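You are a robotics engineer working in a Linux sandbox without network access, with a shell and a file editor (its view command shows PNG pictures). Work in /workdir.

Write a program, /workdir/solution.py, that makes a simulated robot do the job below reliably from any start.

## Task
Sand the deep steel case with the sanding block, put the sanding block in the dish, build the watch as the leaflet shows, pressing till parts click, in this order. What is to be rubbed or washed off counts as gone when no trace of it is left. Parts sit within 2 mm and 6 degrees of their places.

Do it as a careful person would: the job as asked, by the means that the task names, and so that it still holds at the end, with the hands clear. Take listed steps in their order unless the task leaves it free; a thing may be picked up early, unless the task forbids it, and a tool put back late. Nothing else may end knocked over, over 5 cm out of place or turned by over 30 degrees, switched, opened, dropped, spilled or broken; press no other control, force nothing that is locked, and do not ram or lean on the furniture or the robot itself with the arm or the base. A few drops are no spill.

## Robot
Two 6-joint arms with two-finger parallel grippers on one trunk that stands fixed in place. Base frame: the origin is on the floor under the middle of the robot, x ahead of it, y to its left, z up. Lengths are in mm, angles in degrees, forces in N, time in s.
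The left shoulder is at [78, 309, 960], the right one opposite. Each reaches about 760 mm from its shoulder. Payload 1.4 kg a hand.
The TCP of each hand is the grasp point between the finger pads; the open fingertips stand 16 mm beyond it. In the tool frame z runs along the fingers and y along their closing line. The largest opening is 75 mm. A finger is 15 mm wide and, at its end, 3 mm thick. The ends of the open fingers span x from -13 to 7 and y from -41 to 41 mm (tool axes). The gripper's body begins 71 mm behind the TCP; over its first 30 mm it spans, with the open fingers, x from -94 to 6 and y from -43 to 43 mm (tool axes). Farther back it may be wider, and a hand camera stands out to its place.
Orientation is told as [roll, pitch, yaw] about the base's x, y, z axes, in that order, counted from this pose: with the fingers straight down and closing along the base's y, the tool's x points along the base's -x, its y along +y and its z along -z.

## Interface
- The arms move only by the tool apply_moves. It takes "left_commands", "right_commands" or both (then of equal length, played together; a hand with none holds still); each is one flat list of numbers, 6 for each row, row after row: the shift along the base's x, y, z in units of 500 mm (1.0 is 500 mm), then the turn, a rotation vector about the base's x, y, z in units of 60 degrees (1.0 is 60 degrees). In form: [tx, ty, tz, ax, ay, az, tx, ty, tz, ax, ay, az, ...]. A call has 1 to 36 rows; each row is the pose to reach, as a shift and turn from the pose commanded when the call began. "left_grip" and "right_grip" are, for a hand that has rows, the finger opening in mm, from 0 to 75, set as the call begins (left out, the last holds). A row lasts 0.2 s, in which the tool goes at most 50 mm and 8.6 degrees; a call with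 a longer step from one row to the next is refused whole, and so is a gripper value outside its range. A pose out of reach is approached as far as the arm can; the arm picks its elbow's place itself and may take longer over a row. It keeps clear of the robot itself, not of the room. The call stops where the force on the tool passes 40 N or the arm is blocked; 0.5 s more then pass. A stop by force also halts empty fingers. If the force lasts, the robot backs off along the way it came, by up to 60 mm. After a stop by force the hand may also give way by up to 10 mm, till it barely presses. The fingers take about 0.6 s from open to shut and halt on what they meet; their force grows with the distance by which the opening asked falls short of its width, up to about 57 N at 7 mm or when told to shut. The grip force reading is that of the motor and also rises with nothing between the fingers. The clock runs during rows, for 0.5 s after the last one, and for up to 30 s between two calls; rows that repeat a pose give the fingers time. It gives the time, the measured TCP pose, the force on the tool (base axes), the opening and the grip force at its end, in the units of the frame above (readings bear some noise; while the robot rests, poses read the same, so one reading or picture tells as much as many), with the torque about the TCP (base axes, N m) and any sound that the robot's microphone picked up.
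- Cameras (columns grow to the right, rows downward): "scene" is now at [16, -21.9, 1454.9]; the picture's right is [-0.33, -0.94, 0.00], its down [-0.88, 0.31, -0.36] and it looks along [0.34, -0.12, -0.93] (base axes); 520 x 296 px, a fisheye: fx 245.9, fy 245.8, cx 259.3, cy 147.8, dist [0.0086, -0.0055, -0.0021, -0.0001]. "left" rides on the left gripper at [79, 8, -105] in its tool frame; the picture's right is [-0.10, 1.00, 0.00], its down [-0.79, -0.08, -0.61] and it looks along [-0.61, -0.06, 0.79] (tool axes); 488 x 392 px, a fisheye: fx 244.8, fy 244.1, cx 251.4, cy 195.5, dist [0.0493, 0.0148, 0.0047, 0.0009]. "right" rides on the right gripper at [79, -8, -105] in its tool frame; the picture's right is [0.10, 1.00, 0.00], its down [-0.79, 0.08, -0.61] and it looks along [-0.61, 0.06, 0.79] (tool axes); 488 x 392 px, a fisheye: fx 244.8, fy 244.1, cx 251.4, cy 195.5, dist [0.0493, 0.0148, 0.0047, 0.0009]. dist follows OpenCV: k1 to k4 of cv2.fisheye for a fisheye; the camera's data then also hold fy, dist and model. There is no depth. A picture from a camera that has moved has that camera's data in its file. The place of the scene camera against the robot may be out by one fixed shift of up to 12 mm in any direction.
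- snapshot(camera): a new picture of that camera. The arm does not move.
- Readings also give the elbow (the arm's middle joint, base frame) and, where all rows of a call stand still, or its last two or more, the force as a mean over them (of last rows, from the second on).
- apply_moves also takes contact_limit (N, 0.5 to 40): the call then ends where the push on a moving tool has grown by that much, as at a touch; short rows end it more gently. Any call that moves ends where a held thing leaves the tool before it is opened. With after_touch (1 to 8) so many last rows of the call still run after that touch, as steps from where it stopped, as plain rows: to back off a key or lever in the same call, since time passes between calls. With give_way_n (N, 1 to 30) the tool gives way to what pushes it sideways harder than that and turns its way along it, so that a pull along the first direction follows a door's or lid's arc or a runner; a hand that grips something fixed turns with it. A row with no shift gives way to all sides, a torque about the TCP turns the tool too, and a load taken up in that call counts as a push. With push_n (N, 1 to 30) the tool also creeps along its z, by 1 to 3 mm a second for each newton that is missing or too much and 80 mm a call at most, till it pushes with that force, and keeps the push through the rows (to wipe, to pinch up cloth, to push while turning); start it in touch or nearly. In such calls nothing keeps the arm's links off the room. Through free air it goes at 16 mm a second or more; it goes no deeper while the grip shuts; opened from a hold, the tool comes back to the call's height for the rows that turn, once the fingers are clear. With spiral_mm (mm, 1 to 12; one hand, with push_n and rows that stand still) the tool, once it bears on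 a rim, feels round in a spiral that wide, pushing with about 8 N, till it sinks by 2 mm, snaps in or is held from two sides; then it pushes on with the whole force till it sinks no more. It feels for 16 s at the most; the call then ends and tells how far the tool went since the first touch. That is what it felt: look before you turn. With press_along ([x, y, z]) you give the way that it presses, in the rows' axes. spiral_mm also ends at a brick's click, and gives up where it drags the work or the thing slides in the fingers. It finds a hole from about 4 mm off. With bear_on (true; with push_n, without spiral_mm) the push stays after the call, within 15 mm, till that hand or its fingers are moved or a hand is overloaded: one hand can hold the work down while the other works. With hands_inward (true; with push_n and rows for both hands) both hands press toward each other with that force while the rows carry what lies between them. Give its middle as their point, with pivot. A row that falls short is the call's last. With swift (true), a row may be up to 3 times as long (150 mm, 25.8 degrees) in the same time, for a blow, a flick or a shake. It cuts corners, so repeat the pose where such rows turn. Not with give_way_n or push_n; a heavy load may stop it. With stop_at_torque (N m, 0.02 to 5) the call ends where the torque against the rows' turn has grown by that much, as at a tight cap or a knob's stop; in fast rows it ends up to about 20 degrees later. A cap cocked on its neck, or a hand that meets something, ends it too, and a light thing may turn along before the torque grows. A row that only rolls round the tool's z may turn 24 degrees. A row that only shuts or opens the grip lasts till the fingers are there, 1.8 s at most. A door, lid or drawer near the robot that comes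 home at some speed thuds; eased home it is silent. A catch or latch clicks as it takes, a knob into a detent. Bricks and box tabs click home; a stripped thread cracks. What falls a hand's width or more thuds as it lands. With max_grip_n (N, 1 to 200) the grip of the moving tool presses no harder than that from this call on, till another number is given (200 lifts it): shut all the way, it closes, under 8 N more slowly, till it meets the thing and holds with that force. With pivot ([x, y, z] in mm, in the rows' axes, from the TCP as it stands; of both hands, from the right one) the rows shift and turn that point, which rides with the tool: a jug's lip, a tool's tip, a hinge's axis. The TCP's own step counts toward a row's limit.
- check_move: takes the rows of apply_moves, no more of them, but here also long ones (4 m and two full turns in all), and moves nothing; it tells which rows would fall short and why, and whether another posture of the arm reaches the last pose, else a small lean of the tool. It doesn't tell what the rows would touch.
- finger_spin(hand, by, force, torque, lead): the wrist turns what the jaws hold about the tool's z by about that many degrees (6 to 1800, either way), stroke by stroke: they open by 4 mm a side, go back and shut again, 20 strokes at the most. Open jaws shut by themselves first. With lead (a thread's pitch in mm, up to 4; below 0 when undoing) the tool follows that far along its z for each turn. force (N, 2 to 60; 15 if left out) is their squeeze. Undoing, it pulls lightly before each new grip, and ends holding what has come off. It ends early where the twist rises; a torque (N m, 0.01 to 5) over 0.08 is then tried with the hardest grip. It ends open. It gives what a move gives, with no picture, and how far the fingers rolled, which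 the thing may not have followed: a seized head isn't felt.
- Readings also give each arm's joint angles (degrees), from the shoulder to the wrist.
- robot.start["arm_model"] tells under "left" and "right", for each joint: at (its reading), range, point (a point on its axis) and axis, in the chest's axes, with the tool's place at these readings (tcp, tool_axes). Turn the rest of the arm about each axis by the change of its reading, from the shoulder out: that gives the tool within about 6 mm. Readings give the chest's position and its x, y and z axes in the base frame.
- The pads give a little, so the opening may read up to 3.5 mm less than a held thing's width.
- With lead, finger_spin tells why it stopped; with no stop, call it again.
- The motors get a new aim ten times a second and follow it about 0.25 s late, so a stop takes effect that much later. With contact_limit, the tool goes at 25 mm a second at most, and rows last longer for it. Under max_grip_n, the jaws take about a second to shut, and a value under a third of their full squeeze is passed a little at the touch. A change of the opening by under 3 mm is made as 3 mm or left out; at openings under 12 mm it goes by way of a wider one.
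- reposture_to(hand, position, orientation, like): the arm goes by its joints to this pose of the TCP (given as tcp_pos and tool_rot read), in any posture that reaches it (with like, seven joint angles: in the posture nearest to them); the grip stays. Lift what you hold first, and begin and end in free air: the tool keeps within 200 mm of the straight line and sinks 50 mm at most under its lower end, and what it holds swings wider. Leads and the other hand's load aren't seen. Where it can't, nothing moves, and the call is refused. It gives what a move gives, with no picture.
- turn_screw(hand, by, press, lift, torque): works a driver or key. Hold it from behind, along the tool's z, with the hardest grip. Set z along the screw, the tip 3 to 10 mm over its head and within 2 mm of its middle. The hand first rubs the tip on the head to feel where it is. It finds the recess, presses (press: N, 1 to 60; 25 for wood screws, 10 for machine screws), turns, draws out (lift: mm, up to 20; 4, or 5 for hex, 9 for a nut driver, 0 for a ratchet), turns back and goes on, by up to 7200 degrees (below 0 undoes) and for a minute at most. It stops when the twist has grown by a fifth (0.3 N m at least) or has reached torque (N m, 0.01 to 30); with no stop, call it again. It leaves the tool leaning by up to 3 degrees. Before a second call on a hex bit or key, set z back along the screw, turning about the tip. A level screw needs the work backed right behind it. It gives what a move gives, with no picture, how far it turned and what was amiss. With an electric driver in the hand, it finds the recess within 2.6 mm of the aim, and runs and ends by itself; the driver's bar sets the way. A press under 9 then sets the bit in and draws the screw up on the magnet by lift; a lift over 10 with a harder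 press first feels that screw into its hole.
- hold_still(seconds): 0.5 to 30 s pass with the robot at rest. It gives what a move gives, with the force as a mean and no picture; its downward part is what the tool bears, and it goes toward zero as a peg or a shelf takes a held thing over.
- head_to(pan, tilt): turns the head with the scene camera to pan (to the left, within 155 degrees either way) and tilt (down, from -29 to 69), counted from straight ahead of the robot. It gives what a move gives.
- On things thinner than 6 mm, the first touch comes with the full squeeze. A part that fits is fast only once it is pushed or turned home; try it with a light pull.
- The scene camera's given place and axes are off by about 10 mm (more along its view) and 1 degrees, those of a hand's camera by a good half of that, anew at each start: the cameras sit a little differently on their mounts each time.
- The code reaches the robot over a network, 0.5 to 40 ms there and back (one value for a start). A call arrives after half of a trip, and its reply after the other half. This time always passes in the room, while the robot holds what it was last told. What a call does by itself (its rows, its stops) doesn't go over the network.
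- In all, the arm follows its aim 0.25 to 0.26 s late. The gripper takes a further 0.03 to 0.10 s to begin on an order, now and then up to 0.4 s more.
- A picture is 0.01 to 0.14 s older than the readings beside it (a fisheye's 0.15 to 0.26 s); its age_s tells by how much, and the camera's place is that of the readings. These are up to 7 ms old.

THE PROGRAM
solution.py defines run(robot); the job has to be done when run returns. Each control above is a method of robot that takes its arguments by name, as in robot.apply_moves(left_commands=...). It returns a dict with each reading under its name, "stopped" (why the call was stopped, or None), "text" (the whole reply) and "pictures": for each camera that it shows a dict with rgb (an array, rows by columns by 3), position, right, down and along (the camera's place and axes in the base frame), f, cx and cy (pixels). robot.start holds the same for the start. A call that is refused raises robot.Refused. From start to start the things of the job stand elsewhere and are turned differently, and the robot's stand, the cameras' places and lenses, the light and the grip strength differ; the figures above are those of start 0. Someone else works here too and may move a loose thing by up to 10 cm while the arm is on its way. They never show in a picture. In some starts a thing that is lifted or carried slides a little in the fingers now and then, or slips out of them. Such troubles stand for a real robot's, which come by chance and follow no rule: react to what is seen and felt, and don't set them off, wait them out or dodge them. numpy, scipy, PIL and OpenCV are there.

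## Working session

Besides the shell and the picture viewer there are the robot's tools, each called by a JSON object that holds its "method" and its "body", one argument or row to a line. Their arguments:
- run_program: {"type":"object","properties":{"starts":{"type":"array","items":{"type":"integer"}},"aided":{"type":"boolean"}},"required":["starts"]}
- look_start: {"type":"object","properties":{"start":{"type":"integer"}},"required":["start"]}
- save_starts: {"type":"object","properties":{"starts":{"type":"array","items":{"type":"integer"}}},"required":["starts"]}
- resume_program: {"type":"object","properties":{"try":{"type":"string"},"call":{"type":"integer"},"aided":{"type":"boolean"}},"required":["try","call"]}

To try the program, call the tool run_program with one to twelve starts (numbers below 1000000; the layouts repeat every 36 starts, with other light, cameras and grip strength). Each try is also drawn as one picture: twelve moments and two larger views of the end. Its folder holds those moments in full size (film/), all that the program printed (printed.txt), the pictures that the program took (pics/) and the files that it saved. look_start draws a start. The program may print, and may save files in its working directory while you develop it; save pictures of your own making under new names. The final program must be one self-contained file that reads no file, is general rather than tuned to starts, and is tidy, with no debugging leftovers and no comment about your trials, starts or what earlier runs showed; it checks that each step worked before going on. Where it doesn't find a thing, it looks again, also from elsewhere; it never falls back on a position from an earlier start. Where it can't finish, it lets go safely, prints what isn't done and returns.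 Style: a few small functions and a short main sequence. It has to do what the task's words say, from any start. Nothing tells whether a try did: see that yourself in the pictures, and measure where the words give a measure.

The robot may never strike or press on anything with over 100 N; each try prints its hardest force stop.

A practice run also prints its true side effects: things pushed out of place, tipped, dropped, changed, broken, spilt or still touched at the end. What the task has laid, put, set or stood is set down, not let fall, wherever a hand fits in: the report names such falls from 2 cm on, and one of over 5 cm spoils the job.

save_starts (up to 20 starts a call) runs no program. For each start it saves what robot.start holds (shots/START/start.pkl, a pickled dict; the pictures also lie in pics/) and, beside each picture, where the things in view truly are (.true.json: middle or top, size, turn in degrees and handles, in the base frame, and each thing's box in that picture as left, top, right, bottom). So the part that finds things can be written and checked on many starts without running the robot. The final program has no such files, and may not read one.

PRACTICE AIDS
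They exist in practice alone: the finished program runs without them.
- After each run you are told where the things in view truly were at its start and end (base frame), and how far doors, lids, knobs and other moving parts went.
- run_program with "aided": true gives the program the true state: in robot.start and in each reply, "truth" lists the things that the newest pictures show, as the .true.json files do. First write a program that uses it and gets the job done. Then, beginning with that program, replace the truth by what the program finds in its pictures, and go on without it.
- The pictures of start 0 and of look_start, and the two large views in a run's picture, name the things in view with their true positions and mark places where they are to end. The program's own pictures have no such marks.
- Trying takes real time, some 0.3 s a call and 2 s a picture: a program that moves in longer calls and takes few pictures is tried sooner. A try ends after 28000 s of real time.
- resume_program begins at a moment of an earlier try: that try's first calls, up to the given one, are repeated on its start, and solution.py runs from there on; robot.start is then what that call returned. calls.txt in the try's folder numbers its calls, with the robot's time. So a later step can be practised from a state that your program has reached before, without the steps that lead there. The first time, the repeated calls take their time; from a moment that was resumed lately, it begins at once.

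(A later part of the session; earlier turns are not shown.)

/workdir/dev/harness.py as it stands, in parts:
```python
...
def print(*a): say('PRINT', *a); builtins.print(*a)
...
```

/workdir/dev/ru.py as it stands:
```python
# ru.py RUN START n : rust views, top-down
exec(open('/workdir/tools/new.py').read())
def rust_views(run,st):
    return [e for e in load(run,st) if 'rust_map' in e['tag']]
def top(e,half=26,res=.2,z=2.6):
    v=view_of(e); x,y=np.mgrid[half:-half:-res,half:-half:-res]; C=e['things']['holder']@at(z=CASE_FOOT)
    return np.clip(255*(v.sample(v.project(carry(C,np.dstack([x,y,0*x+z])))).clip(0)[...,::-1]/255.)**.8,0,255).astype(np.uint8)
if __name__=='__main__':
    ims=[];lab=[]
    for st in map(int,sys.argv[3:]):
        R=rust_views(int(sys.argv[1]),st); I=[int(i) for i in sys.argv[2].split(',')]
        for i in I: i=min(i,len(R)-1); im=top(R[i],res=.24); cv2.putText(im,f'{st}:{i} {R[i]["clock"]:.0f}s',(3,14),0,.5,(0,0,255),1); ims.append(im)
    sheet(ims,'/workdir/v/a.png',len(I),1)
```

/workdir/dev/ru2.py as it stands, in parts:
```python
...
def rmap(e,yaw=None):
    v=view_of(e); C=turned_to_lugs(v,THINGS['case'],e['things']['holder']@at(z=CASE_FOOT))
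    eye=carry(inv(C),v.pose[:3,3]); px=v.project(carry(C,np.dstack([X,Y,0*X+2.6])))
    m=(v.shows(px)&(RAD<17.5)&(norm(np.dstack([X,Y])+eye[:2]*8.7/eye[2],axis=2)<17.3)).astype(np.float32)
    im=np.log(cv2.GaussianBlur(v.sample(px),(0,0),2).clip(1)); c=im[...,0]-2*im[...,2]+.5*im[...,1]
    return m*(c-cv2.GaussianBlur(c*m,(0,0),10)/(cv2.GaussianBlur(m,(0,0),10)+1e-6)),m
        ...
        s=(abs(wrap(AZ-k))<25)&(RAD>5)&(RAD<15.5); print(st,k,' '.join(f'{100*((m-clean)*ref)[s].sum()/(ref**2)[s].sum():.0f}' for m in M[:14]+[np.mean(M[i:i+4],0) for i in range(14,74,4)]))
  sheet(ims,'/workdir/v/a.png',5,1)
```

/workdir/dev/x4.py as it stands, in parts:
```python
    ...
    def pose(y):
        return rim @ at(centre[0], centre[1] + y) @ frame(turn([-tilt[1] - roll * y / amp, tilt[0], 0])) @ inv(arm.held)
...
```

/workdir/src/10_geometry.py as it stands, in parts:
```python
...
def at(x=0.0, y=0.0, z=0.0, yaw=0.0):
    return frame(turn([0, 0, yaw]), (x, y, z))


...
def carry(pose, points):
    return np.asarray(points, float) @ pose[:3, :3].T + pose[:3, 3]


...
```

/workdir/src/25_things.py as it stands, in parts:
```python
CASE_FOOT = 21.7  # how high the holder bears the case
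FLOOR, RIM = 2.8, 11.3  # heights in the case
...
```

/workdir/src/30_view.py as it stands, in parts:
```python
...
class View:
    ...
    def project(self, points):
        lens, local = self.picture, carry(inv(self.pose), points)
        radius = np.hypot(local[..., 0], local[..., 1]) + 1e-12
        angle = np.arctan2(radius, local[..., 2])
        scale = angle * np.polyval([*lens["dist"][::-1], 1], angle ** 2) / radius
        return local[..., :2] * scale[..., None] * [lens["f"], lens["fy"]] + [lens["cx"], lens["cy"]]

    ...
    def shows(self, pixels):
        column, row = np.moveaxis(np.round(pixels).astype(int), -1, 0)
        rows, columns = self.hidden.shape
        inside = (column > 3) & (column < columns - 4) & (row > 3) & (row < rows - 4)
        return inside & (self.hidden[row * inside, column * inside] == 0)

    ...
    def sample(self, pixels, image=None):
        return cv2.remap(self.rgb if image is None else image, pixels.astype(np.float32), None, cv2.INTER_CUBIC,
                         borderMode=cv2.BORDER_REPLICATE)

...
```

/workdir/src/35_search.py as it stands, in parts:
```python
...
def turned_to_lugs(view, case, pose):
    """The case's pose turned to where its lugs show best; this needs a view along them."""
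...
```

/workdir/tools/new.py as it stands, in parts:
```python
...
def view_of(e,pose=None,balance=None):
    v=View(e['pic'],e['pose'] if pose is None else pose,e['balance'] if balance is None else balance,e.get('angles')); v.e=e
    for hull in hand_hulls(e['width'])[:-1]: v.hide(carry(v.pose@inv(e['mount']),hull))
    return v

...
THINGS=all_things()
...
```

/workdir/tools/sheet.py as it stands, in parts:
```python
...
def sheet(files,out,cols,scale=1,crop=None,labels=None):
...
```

```bash
cd /workdir; cat > dev/ru3.py <<'E'
import sys; A=sys.argv[1:]; sys.argv=sys.argv[:1]
exec(open('/workdir/dev/ru2.py').read())
ims=[]
for st in map(int,A[1:]):
    R=rust_views(int(A[0]),st); MM=[rmap(e) for e in R]; M=[m[0] for m in MM]; ref=M[0]
    for i in (0,1,2,3,4,6,8,10,12): ims.append(cv2.resize(np.clip(128+M[min(i,len(M)-1)]*1200,0,255).astype(np.uint8),(150,150))[...,None].repeat(3,2))
sheet(ims,'/workdir/v/a.png',9,1)
E
python3 dev/ru3.py 34 195 204 186 182; for s in 195 204 186 182; do echo == $s; grep "RUB\|TEXT\|PRINT" runs/034_start$s/log.txt | sed 's/  */ /g; s/\[ /[/g' | sed -n '1,4p;11,12p' | cut -c1-220; done
```

```text
== 195
 229.4 RUB 7 (4, 0) (3, 0) [7.1 17.3 -5][-3.4 2.3] [6.7 -5.7 -4.8][5 3] [7.4 3.9 -4.3][-5.7 1.6] [5.9 -6.9 -4.8][5 3.4] bias [-0.6 0.7] [-0.5 -1.5] F [4.2, -5.7, 4.6] case t 3 -85.0 block t 6
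 296.2 RUB 7 (-4, 0) (-3, 0) [-7.5 8.2 -1.1][-5.2 -2.9] [-6.2 -8.1 -2.9][4.9 -1.3] [-4.7 8.3 -2][-5.2 -3] [-6 -8.7 -2.5][4.7 -1.7] bias [0.4 1.1] [0.4 -1.1] F [2.7, -3.6, 6.0] case t 1 -82.0 block t 6
 363.1 RUB 7 (4, 0) (3, 0) [6.4 5.1 -0.7][-5.4 2.1] [5.2 -6.9 -1.5][5.3 3.3] [6 5.3 -0.9][-5.4 1.9] [4.8 -7.3 -1.9][5.4 3.5] bias [-0.4 1.8] [-0.2 -1.4] F [2.4, -3.8, 6.2] case t 4 -92.0 block t 6
 430.1 RUB 7 (-4, 0) (-3, 0) [-5 5.9 -1.4][-5.1 -3.5] [-5.9 -7.3 -1.9][5 -2.3] [-4.5 7.1 -1.5][-5.1 -3.5] [-4.6 -8 -2.1][4.9 -1.8] bias [0.2 1.5] [0.3 -1.3] F [3.3, -4.3, 6.1] case t 5 -94.0 block t 6
 907.8 RUB 7 (4, 0) (3, 0) [9.1 6.9 -0.7][-5.5 1.7] [7.3 -7.3 -1.6][5 2.6] [6.6 7.9 -1][-5.2 1.9] [4.5 -8.5 -1.9][4.5 3.7] bias [-0.8 1.3] [-0.4 -1.2] F [3.1, -4.6, 6.4] case t 5 -88.0 block t 6
 976.6 RUB 7 (-4, 0) (-3, 0) [-2.8 7 -1.3][-5.2 -3.5] [0.1 -8.6 -3.6][5 -2.9] [-2.7 5.2 -2.5][-5.5 -3.5] [-3.7 -7.2 -3.4][5.2 -2.2] bias [-0.3 1.6] [-0.4 -1.2] F [3.0, -5.0, 5.7] case t 4 -86.0 block t 6
== 204
 224.4 RUB 12 (4, 0) (3, 0) [7.4 8.9 1.1][-4.7 1.8] [4.2 -10.9 -0.1][4.6 2.9] [4.2 0.2 0.8][-6.6 2.5] [2.9 -23.5 -1.2][2.3 3.5] bias [-0.4 1.9] [0.1 0.6] F [5.1, -1.8, 13.4] case t 4 -96.0 block t 4
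 292.6 RUB 12 (-4, 0) (-3, 0) [-14.4 12.9 -1.1][-4 -1.5] [-13.7 -14 -1.7][3.9 -0.1] [-8.5 15.4 -1.2][-4 -2.1] [-9.7 -16.8 -1.8][3.2 -1.1] bias [1.5 -0] [1.5 0.3] F [3.5, -1.8, 12.6] case t 4 -84.0 block t 6
 360.9 RUB 12 (4, 0) (3, 0) [5.3 9 0][-4.8 2.4] [5 -11.8 -0.5][4.3 2.7] [4.1 20.2 -1.6][-3.4 3.4] [5.4 -6.6 -1.7][5 2.4] bias [-0.1 -0.1] [-0.2 -1] F [4.1, -2.5, 10.9] case t 7 -88.0 block t 7
 430.8 RUB 12 (-4, 0) (-3, 0) [-13.4 11.2 -1.5][-4.5 -1.2] [-11.7 -16 -2.3][3.2 -0.9] [-8.3 13.6 -1.3][-4.1 -2] [-7.3 -15.9 -2.3][3.2 -1.7] bias [1.4 0.3] [1.1 0.4] F [5.0, -1.7, 11.4] case t 4 -82.0 block t 6
 928.4 RUB 12 (4, 0) (3, 0) [6.3 11.4 -0.2][-4.5 2.3] [6.9 -19.3 -1.3][2.9 2.3] [4.3 20.2 -1.2][-2.1 2.9] [6.2 -4 -1][6.3 2.1] bias [-0.3 -0.4] [-0.5 -0.5] F [5.3, -3.0, 10.9] case t 0 -95.0 block t 8
 998.8 RUB 12 (-4, 0) (-3, 0) [-6.5 10.8 -1.3][-4.4 -2.5] [-8.5 -16.9 -2.5][3.1 -1.8] [-5.9 12.5 -2][-3.8 -2.2] [-4.6 -21.1 -2.6][2.4 -2.2] bias [0.4 0.5] [0.5 1] F [2.1, -1.9, 9.9] case t 3 -82.0 block t 4
== 186
 208.5 RUB 8 [4 0] [4 0] [3 1.4 2.5][-1.2 3.7] [7.9 -5.1 1.4][0.6 3.5] [8.6 1.2 1.6][-1.4 2.8] [5 -3.4 1.9][0.2 3.9] bias [-0.4 1.5] [-0.5 -1] F [2.6, -4.1, 8.8] case t 2 -87.0 block t 6
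 273.3 RUB 8 [-4 0] [-4 0] [-8 3.9 0.2][-0.7 -3.2] [-9.8 -5.6 -0][0.1 -2.3] [-6.7 7.3 0.8][-0.5 -3.3] [-6.1 -8.7 0.1][-0.5 -2.9] bias [0.7 0.7] [0.8 -0.4] F [3.7, -2.0, 8.0] case t 2 -88.0 block t 2
 338.2 RUB 8 [0 12] [0 4] [0.2 24.5 -0.4][-3.6 -0.4] [-1.5 6.8 -0.2][-3.5 0.3] [-0.8 17.9 -0.5][-4.2 -0.5] [-1.4 2.3 0.1][-4.2 -0] bias [0.1 -0] [0.3 -0.3] F [2.7, -3.6, 6.7] case t 0 -96.0 block t 2
 402.6 RUB 8 [-0 -12] [-0 -4] [2.1 -15.6 -1.2][1.6 -0.6] [-0 -23.5 -1.7][3.2 0.3] [0.8 -9 -0.6][2.8 -0.1] [-1.5 -22.7 -1.6][3.3 0.4] bias [-0.3 1.9] [0.1 0.4] F [2.3, -2.7, 8.0] case t 4 -93.0 block t 6
 860.9 RUB 8 [0 12] [0 4] [-2.2 25.8 -1.4][-3 0.4] [-3.2 5.5 -1.5][-3.8 0.6] [-1.8 20.9 -1.1][-4 -0] [-3.1 6.1 -1.3][-3.9 0.4] bias [0.4 -0.5] [0.6 -0.6] F [3.2, -2.3, 7.6] case t 0 -95.0 block t 2
 930.7 RUB 8 [-0 -12] [-0 -4] [1.2 -15.2 -1.6][1.9 -0.8] [-1.4 -26.6 -2.6][2.4 0.2] [-1 -5.8 -1.1][3.2 -0.2] [-1.1 -17.8 -2.3][3.8 0.4] bias [-0 1.5] [0.3 0.2] F [-0.8, -2.4, 9.0] case t 3 -91.0 block t 6
== 182
 205.1 RUB 8 (0, 0) (0, 0) [-6.8 5 -1.8][-4.5 1.4] [-6.9 -6.2 -1][4.4 1.5] [-7.5 7.3 -1.8][-3.8 1.7] [-5.8 -6.7 -0.6][4.1 0.9] bias [1.4 1.6] [1.3 -1.5] F [5.3, 1.3, 8.7] case t 3 -90.0 block t 5
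 260.0 RUB 8 (0, 0) (0, 0) [-5 2.8 -1.9][-5.2 1.1] [-7.9 -7.6 -1.3][4.1 1.7] [-7.2 7.5 -2.3][-3.4 1.7] [-5.6 -6.2 -1.1][4.4 1.3] bias [1.2 1.8] [1.4 -1.4] F [-0.7, 5.7, 9.0] case t 2 -91.0 block t 5
 321.5 RUB 8 (0, 0) (0, 0) [-6.8 5.4 -2.4][-4.3 1.5] [-3.3 -17.9 -1.4][3.3 0.8] [-6.8 7.2 -2][-3.9 1.3] [-6.5 -5.5 -1.2][4.7 1.4] bias [1.4 1.5] [1 -0.5] F [9.6, -0.8, 7.7] case t 8 -89.0 block t 5
 377.6 RUB 8 (0, 0) (0, 0) [-7.8 5.4 -3.2][-4.3 1.6] [-7.5 -7.7 -2.3][4.3 1.7] [-7.5 6.1 -2.7][-4.1 1.5] [-5.8 -7.9 -2.1][4.4 1.5] bias [1.5 1.7] [1.3 -1.2] F [-0.8, 5.7, 7.0] case t 1 -92.0 block t 5
 777.8 RUB 8 (0, 0) (0, 0) [-8.1 5.9 -3.4][-4.4 1.8] [-7.6 -8.4 -2.7][4.5 1.5] [-6.4 5.5 -2.9][-3.8 1.4] [-5.7 -7.9 -2.1][3.9 1.5] bias [1.5 1.7] [1.3 -1.2] F [-0.1, 6.0, 7.9] case t 3 -88.0 block t 4
 835.6 RUB 8 (0, 0) (0, 0) [-7.6 5.9 -2.7][-3.9 1.4] [-7.6 -7.9 -2][4.5 1.7] [-7.5 6.1 -2.7][-3.3 1.7] [-5.7 -7.8 -2.1][4.1 1.5] bias [1.5 1.6] [1.3 -1.2] F [-1.7, 6.6, 9.6] case t 2 -92.0 block t 5
```

View /workdir/v/a.png

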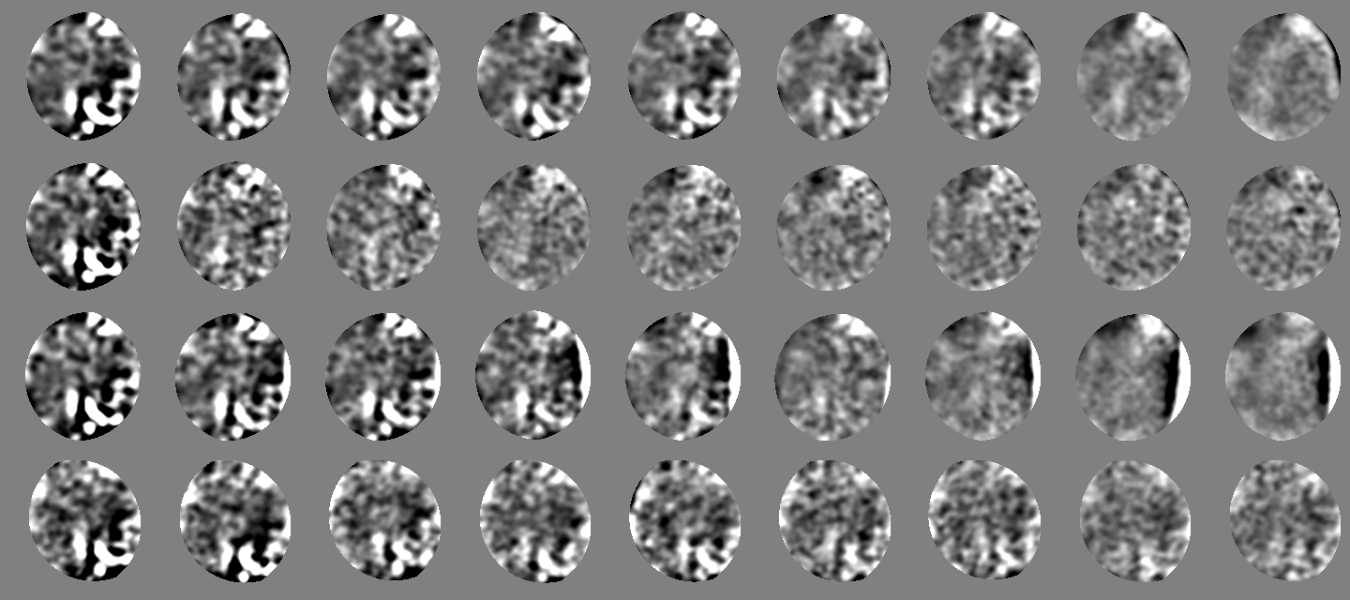

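```bash
cd /workdir; cat > /tmp/a.py <<'E'
__name__='x'; import sys; sys.argv=sys.argv[:1]; exec(open('/workdir/dev/ru.py').read())
x, y = np.mgrid[-16:16:.5, -16:16:.5]
def rm(e,w,R=15.5,R2=15.5,s1=1.2,s2=4):
    v=e.setdefault('v',None) or view_of(e); e['v']=v
    if 'C' not in e: e['C']=turned_to_lugs(v,THINGS['case'],e['things']['holder']@at(z=CASE_FOOT))
    C=e['C']; eye=carry(inv(C),v.pose[:3,3]); px=v.project(carry(C,np.dstack([x,y,0*x+FLOOR])))
    m=(v.shows(px)&(np.hypot(x,y)<R)&(norm(np.dstack([x,y])+eye[:2]*(RIM-FLOOR)/eye[2],axis=2)<R2)).astype(float)
    c=np.log(v.sample(px).clip(1))@w; B=lambda s:cv2.GaussianBlur(c*m,(0,0),s)/(cv2.GaussianBlur(m,(0,0),s)+1e-6)
    return m*(B(s1)-B(s2))
D={(r,s):rust_views(r,s) for r,s in ((33,159),(33,150),(34,195),(34,204),(34,186),(34,182))}
for k in ((33,159),(33,150)): D[k]=[D[k][i] for i in (0,1,5,12,16,20,24,28,34,40,50,60,70)]
for w in ((1,0,-1),(1,.5,-2),(0,0,-1)):
  print(w)
  for k,R in D.items():
    M=[rm(e,w) for e in R]; b=M[0]
    sides=[x*np.cos(a)+y*np.sin(a)>0 for a in np.arange(8)*np.pi/4]
    print(k,' '.join(f'{100*(b*m).sum()/(b*b).sum():3.0f}' for m in M),'|',' '.join(f'{100*max((b*m)[s].sum()/(b*b)[s].sum() for s in sides):3.0f}' for m in M[1:]))
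E
python3 /tmp/a.py
```

```text
(1, 0, -1)
(33, 159) 100  56  41  40  35  29  20  17  16  12  14   9   8 |  98  92  85  76  73  48  48  44  38  40  34  34
(33, 150) 100  29  18  10   3   5   3   2   1   1   0  -0  -0 |  97  89  68  28  36  19  15   7   6   4   7   7
(34, 195) 100  27  28  16  31  14  12   9  13   6   4   3   2 |  83  62  46  74  66  35  34  35  34  30  23  18
(34, 204) 100   9   6   4   0   3  -2   1   1  -0  -2  -2  -2 |  38  30  16   8  11   4   5   2   2  -1   4  -2
(34, 186) 100  24  32  17  11   8   8   5   4   2   2   0   2 |  62  98  41  32  32  36  20  23   7  21   5  10
(34, 182) 100  -1  29  -4  14   5  13   3  12   4   3   2   4 |  35  38  15  26  25  37  21  26  22  18  18  14
(1, 0.5, -2)
(33, 159) 100  59  46  48  43  37  28  26  23  18  21  15  14 |  97  90  85  78  76  56  56  51  47  47  41  42
(33, 150) 100  38  26  16   9   9   6   4   3   2   1   0   1 |  99  92  73  42  44  29  19  14  12   6   4   6
(34, 195) 100  33  34  19  38  19  18  11  19  11   9   4   4 |  87  70  53  79  66  47  39  51  47  40  30  27
(34, 204) 100  16  11   4   1   3  -1   0  -0   0  -3  -1  -2 |  49  36  20   9  16   5   6   0   5  -3   3   2
(34, 186) 100  26  37  22  14  13  11   8   7   4   4   1   1 |  70  95  52  36  43  46  27  26  14  26  14  11
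(34, 182) 100   3  36  -2  18   7  17   4  20   6   5   4   5 |  41  56  25  51  32  49  25  43  27  22  27  24
(0, 0, -1)
(33, 159) 100  65  54  59  54  49  40  38  34  29  33  25  25 |  95  88  85  78  78  64  62  59  55  54  49  50
(33, 150) 100  54  41  26  20  18  13  10   7   7   3   2   3 |  98  91  72  53  49  36  27  21  20   9   7   8
(34, 195) 100  45  46  26  52  31  31  18  33  22  19   9   9 |  85  74  57  82  65  59  44  64  57  51  36  37
(34, 204) 100  27  21   8   2   4   0   1  -1   2  -3   4  -1 |  57  42  25  12  19   9  10   5  10   1  10   5
(34, 186) 100  34  47  35  21  25  22  15  12   8   9   4   1 |  68  86  62  37  53  54  36  30  23  31  21  11
(34, 182) 100   9  48   3  21   8  24   7  33  10   8   8   7 |  42  73  32  55  30  54  25  53  32  25  31  27
```

```bash
cd /workdir; python3 - <<'E'
s=open('/tmp/a.py').read()
s=s[:s.index('for w in ((1,0,-1)')]+'''
def left(b,m,n=3):
    pad=np.pad(m,n); return fftconvolve(pad,b[::-1,::-1],'valid').max()/(b*b).sum()
for w in ((1,.5,-2),(0,0,-1)):
  print(w)
  for k,R in D.items():
    M=[rm(e,w) for e in R]; b=rm(R[0],w,14.5,14.5)
    sides=[x*np.cos(a)+y*np.sin(a)>0 for a in np.arange(4)*np.pi/2]
    print(k,' '.join(f'{100*left(b,m):3.0f}' for m in M),'|',' '.join(f'{100*max(left(b*s,m) for s in sides):3.0f}' for m in M[1:]))
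'''
open('/tmp/a.py','w').write(s)
E
python3 /tmp/a.py
```

```text
(1, 0.5, -2)
(33, 159)  92  85  70  47  42  41  28  25  25  20  20  17  15 |  98  92  87  82  78  54  56  52  50  49  42  44
(33, 150) 101  48  35  19   9  10   7   5   3   3   3   2   2 |  96  89  74  44  44  29  20  16  16  12   9   9
(34, 195)  99  41  39  32  35  21  20  19  20   9   8   4   3 |  89  81  85  85  97  59  52  55  53  45  42  30
(34, 204)  99  13  11   4   3   2   2   1   2   1   2   1   0 |  47  46  23  21  18  20  14  15  10   4   6  14
(34, 186)  99  40  43  23  20  12  10   8   8   4   4   1   1 |  76  92  51  54  44  45  30  32  25  26  14  11
(34, 182)  99  67  38  25  30  15  22  14  20  17  12  15  11 |  70  58  42  45  36  50  34  34  35  28  29  27
(0, 0, -1)
(33, 159)  88  83  71  57  50  50  38  34  34  29  29  26  23 |  93  81  81  74  70  57  58  53  52  52  45  47
(33, 150)  93  63  51  33  19  19  16  12   9   9   7   6   6 |  83  76  65  49  43  35  28  25  25  17  15  15
(34, 195)  96  52  51  41  47  35  33  28  33  18  16   8   8 |  82  76  77  79  83  63  55  62  57  51  45  39
(34, 204)  97  24  20   6   4   4   4   5   3   3   6   5   2 |  53  51  30  27  23  23  20  22  14  10  13  17
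(34, 186)  97  52  53  34  31  22  19  16  16   9   7   4   2 |  72  76  59  55  51  49  34  34  25  32  18  13
(34, 182)  98  65  50  32  37  24  32  20  31  21  17  23  17 |  74  81  63  56  47  58  45  45  39  37  42  35
```

```bash
cd /workdir; cat > /tmp/b.py <<'E'
__name__='x'; import sys; sys.argv=sys.argv[:1]; exec(open('/workdir/dev/ru.py').read())
ims=[]
for r,s,I in ((33,159,(0,40,60,77)),(34,195,(0,6,9,12)),(34,182,(0,6,9,12))):
    R=rust_views(r,s)
    for i in I:
        im=top(R[i],half=33,res=.2).astype(np.float32); im=cv2.GaussianBlur(im,(0,0),1.5); g=im.mean(2,keepdims=True); c=np.median(im[135:195,135:195],(0,1))
        im=im/c; g=im.mean(2,keepdims=True); ims.append(np.clip(150*(g+3*(im-g)),0,255).astype(np.uint8))
sheet(ims,'/workdir/v/a.png',4,1)
E
python3 /tmp/b.py
```

```text
(no output)
```

View /workdir/v/a.png

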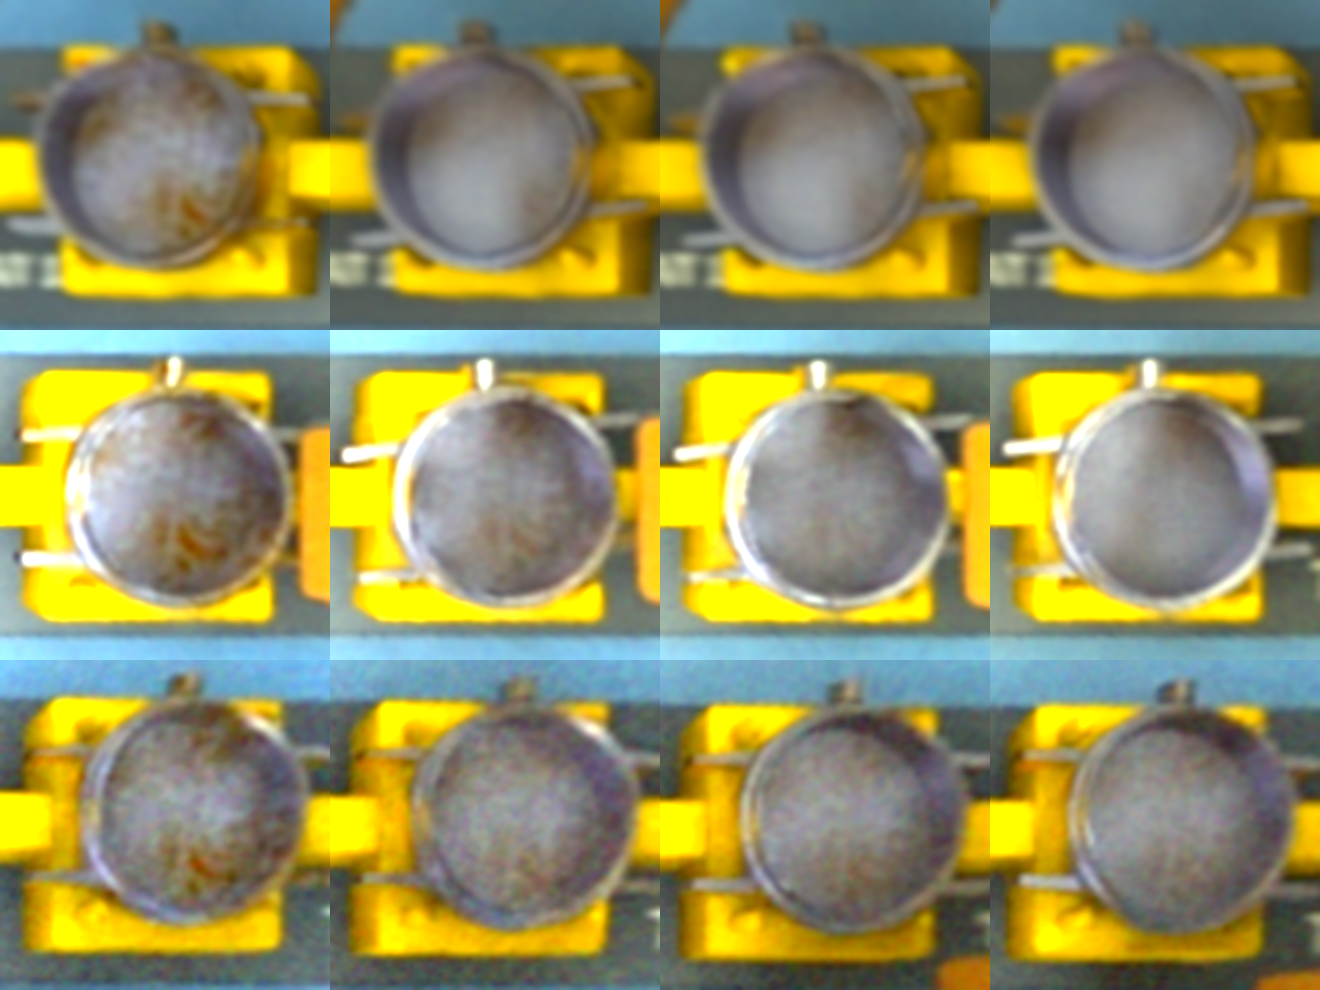

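```bash
cd /workdir; python3 - <<'E'
s=open('/tmp/a.py').read()
s=s[:s.index('for w in ((1,.5,-2)')]+'''
for s1,s2,w in ((1.2,2.5,(1,.5,-2)),(1,2,(0,0,-1)),(1,2,(.5,0,-1))):
  print(s1,s2,w)
  for k,R in D.items():
    M=[rm(e,w,15,15,s1,s2) for e in R]; b=M[0]
    print(k,' '.join(f'{100*left(b,m):3.0f}' for m in M))
'''
open('/tmp/a.py','w').write(s)
E
python3 /tmp/a.py
```

```text
1.2 2.5 (1, 0.5, -2)
(33, 159) 100  60  51  44  37  35  24  21  20  15  17  12  11
(33, 150) 100  34  25  13   8   7   5   3   2   2   1   1   1
(34, 195) 100  40  39  28  35  19  18  16  19   8   8   3   2
(34, 204) 100  14  10   4   2   2   1   1   2   2   3   2   1
(34, 186) 100  35  40  21  15  11  10   7   6   3   3   1   1
(34, 182) 100  49  35  17  24  10  16   9  18  13   7  11   7
1 2 (0, 0, -1)
(33, 159) 100  66  56  54  45  44  33  29  26  21  24  17  17
(33, 150) 100  53  43  23  19  13  10   7   4   4   2   2   2
(34, 195) 100  51  50  37  48  30  31  25  32  18  16   5   7
(34, 204) 100  25  18   8   2   2   2   2   2   4   6   3   2
(34, 186) 100  45  48  34  25  22  19  14  12   6   5   2   3
(34, 182) 100  43  45  19  27  14  24  12  29  14   9  16  11
1 2 (0.5, 0, -1)
(33, 159) 100  61  51  48  39  38  28  24  22  17  19  13  13
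(33, 150) 100  42  33  16  12   9   7   4   3   3   2   1   2
(34, 195) 100  44  43  31  40  23  23  20  24  12  11   4   4
(34, 204) 100  18  12   6   2   1   1   1   2   3   4   2   1
(34, 186) 100  39  43  26  19  15  14  10   8   4   4   1   2
(34, 182) 100  43  38  16  24  11  19   9  23  13   7  12   8
```

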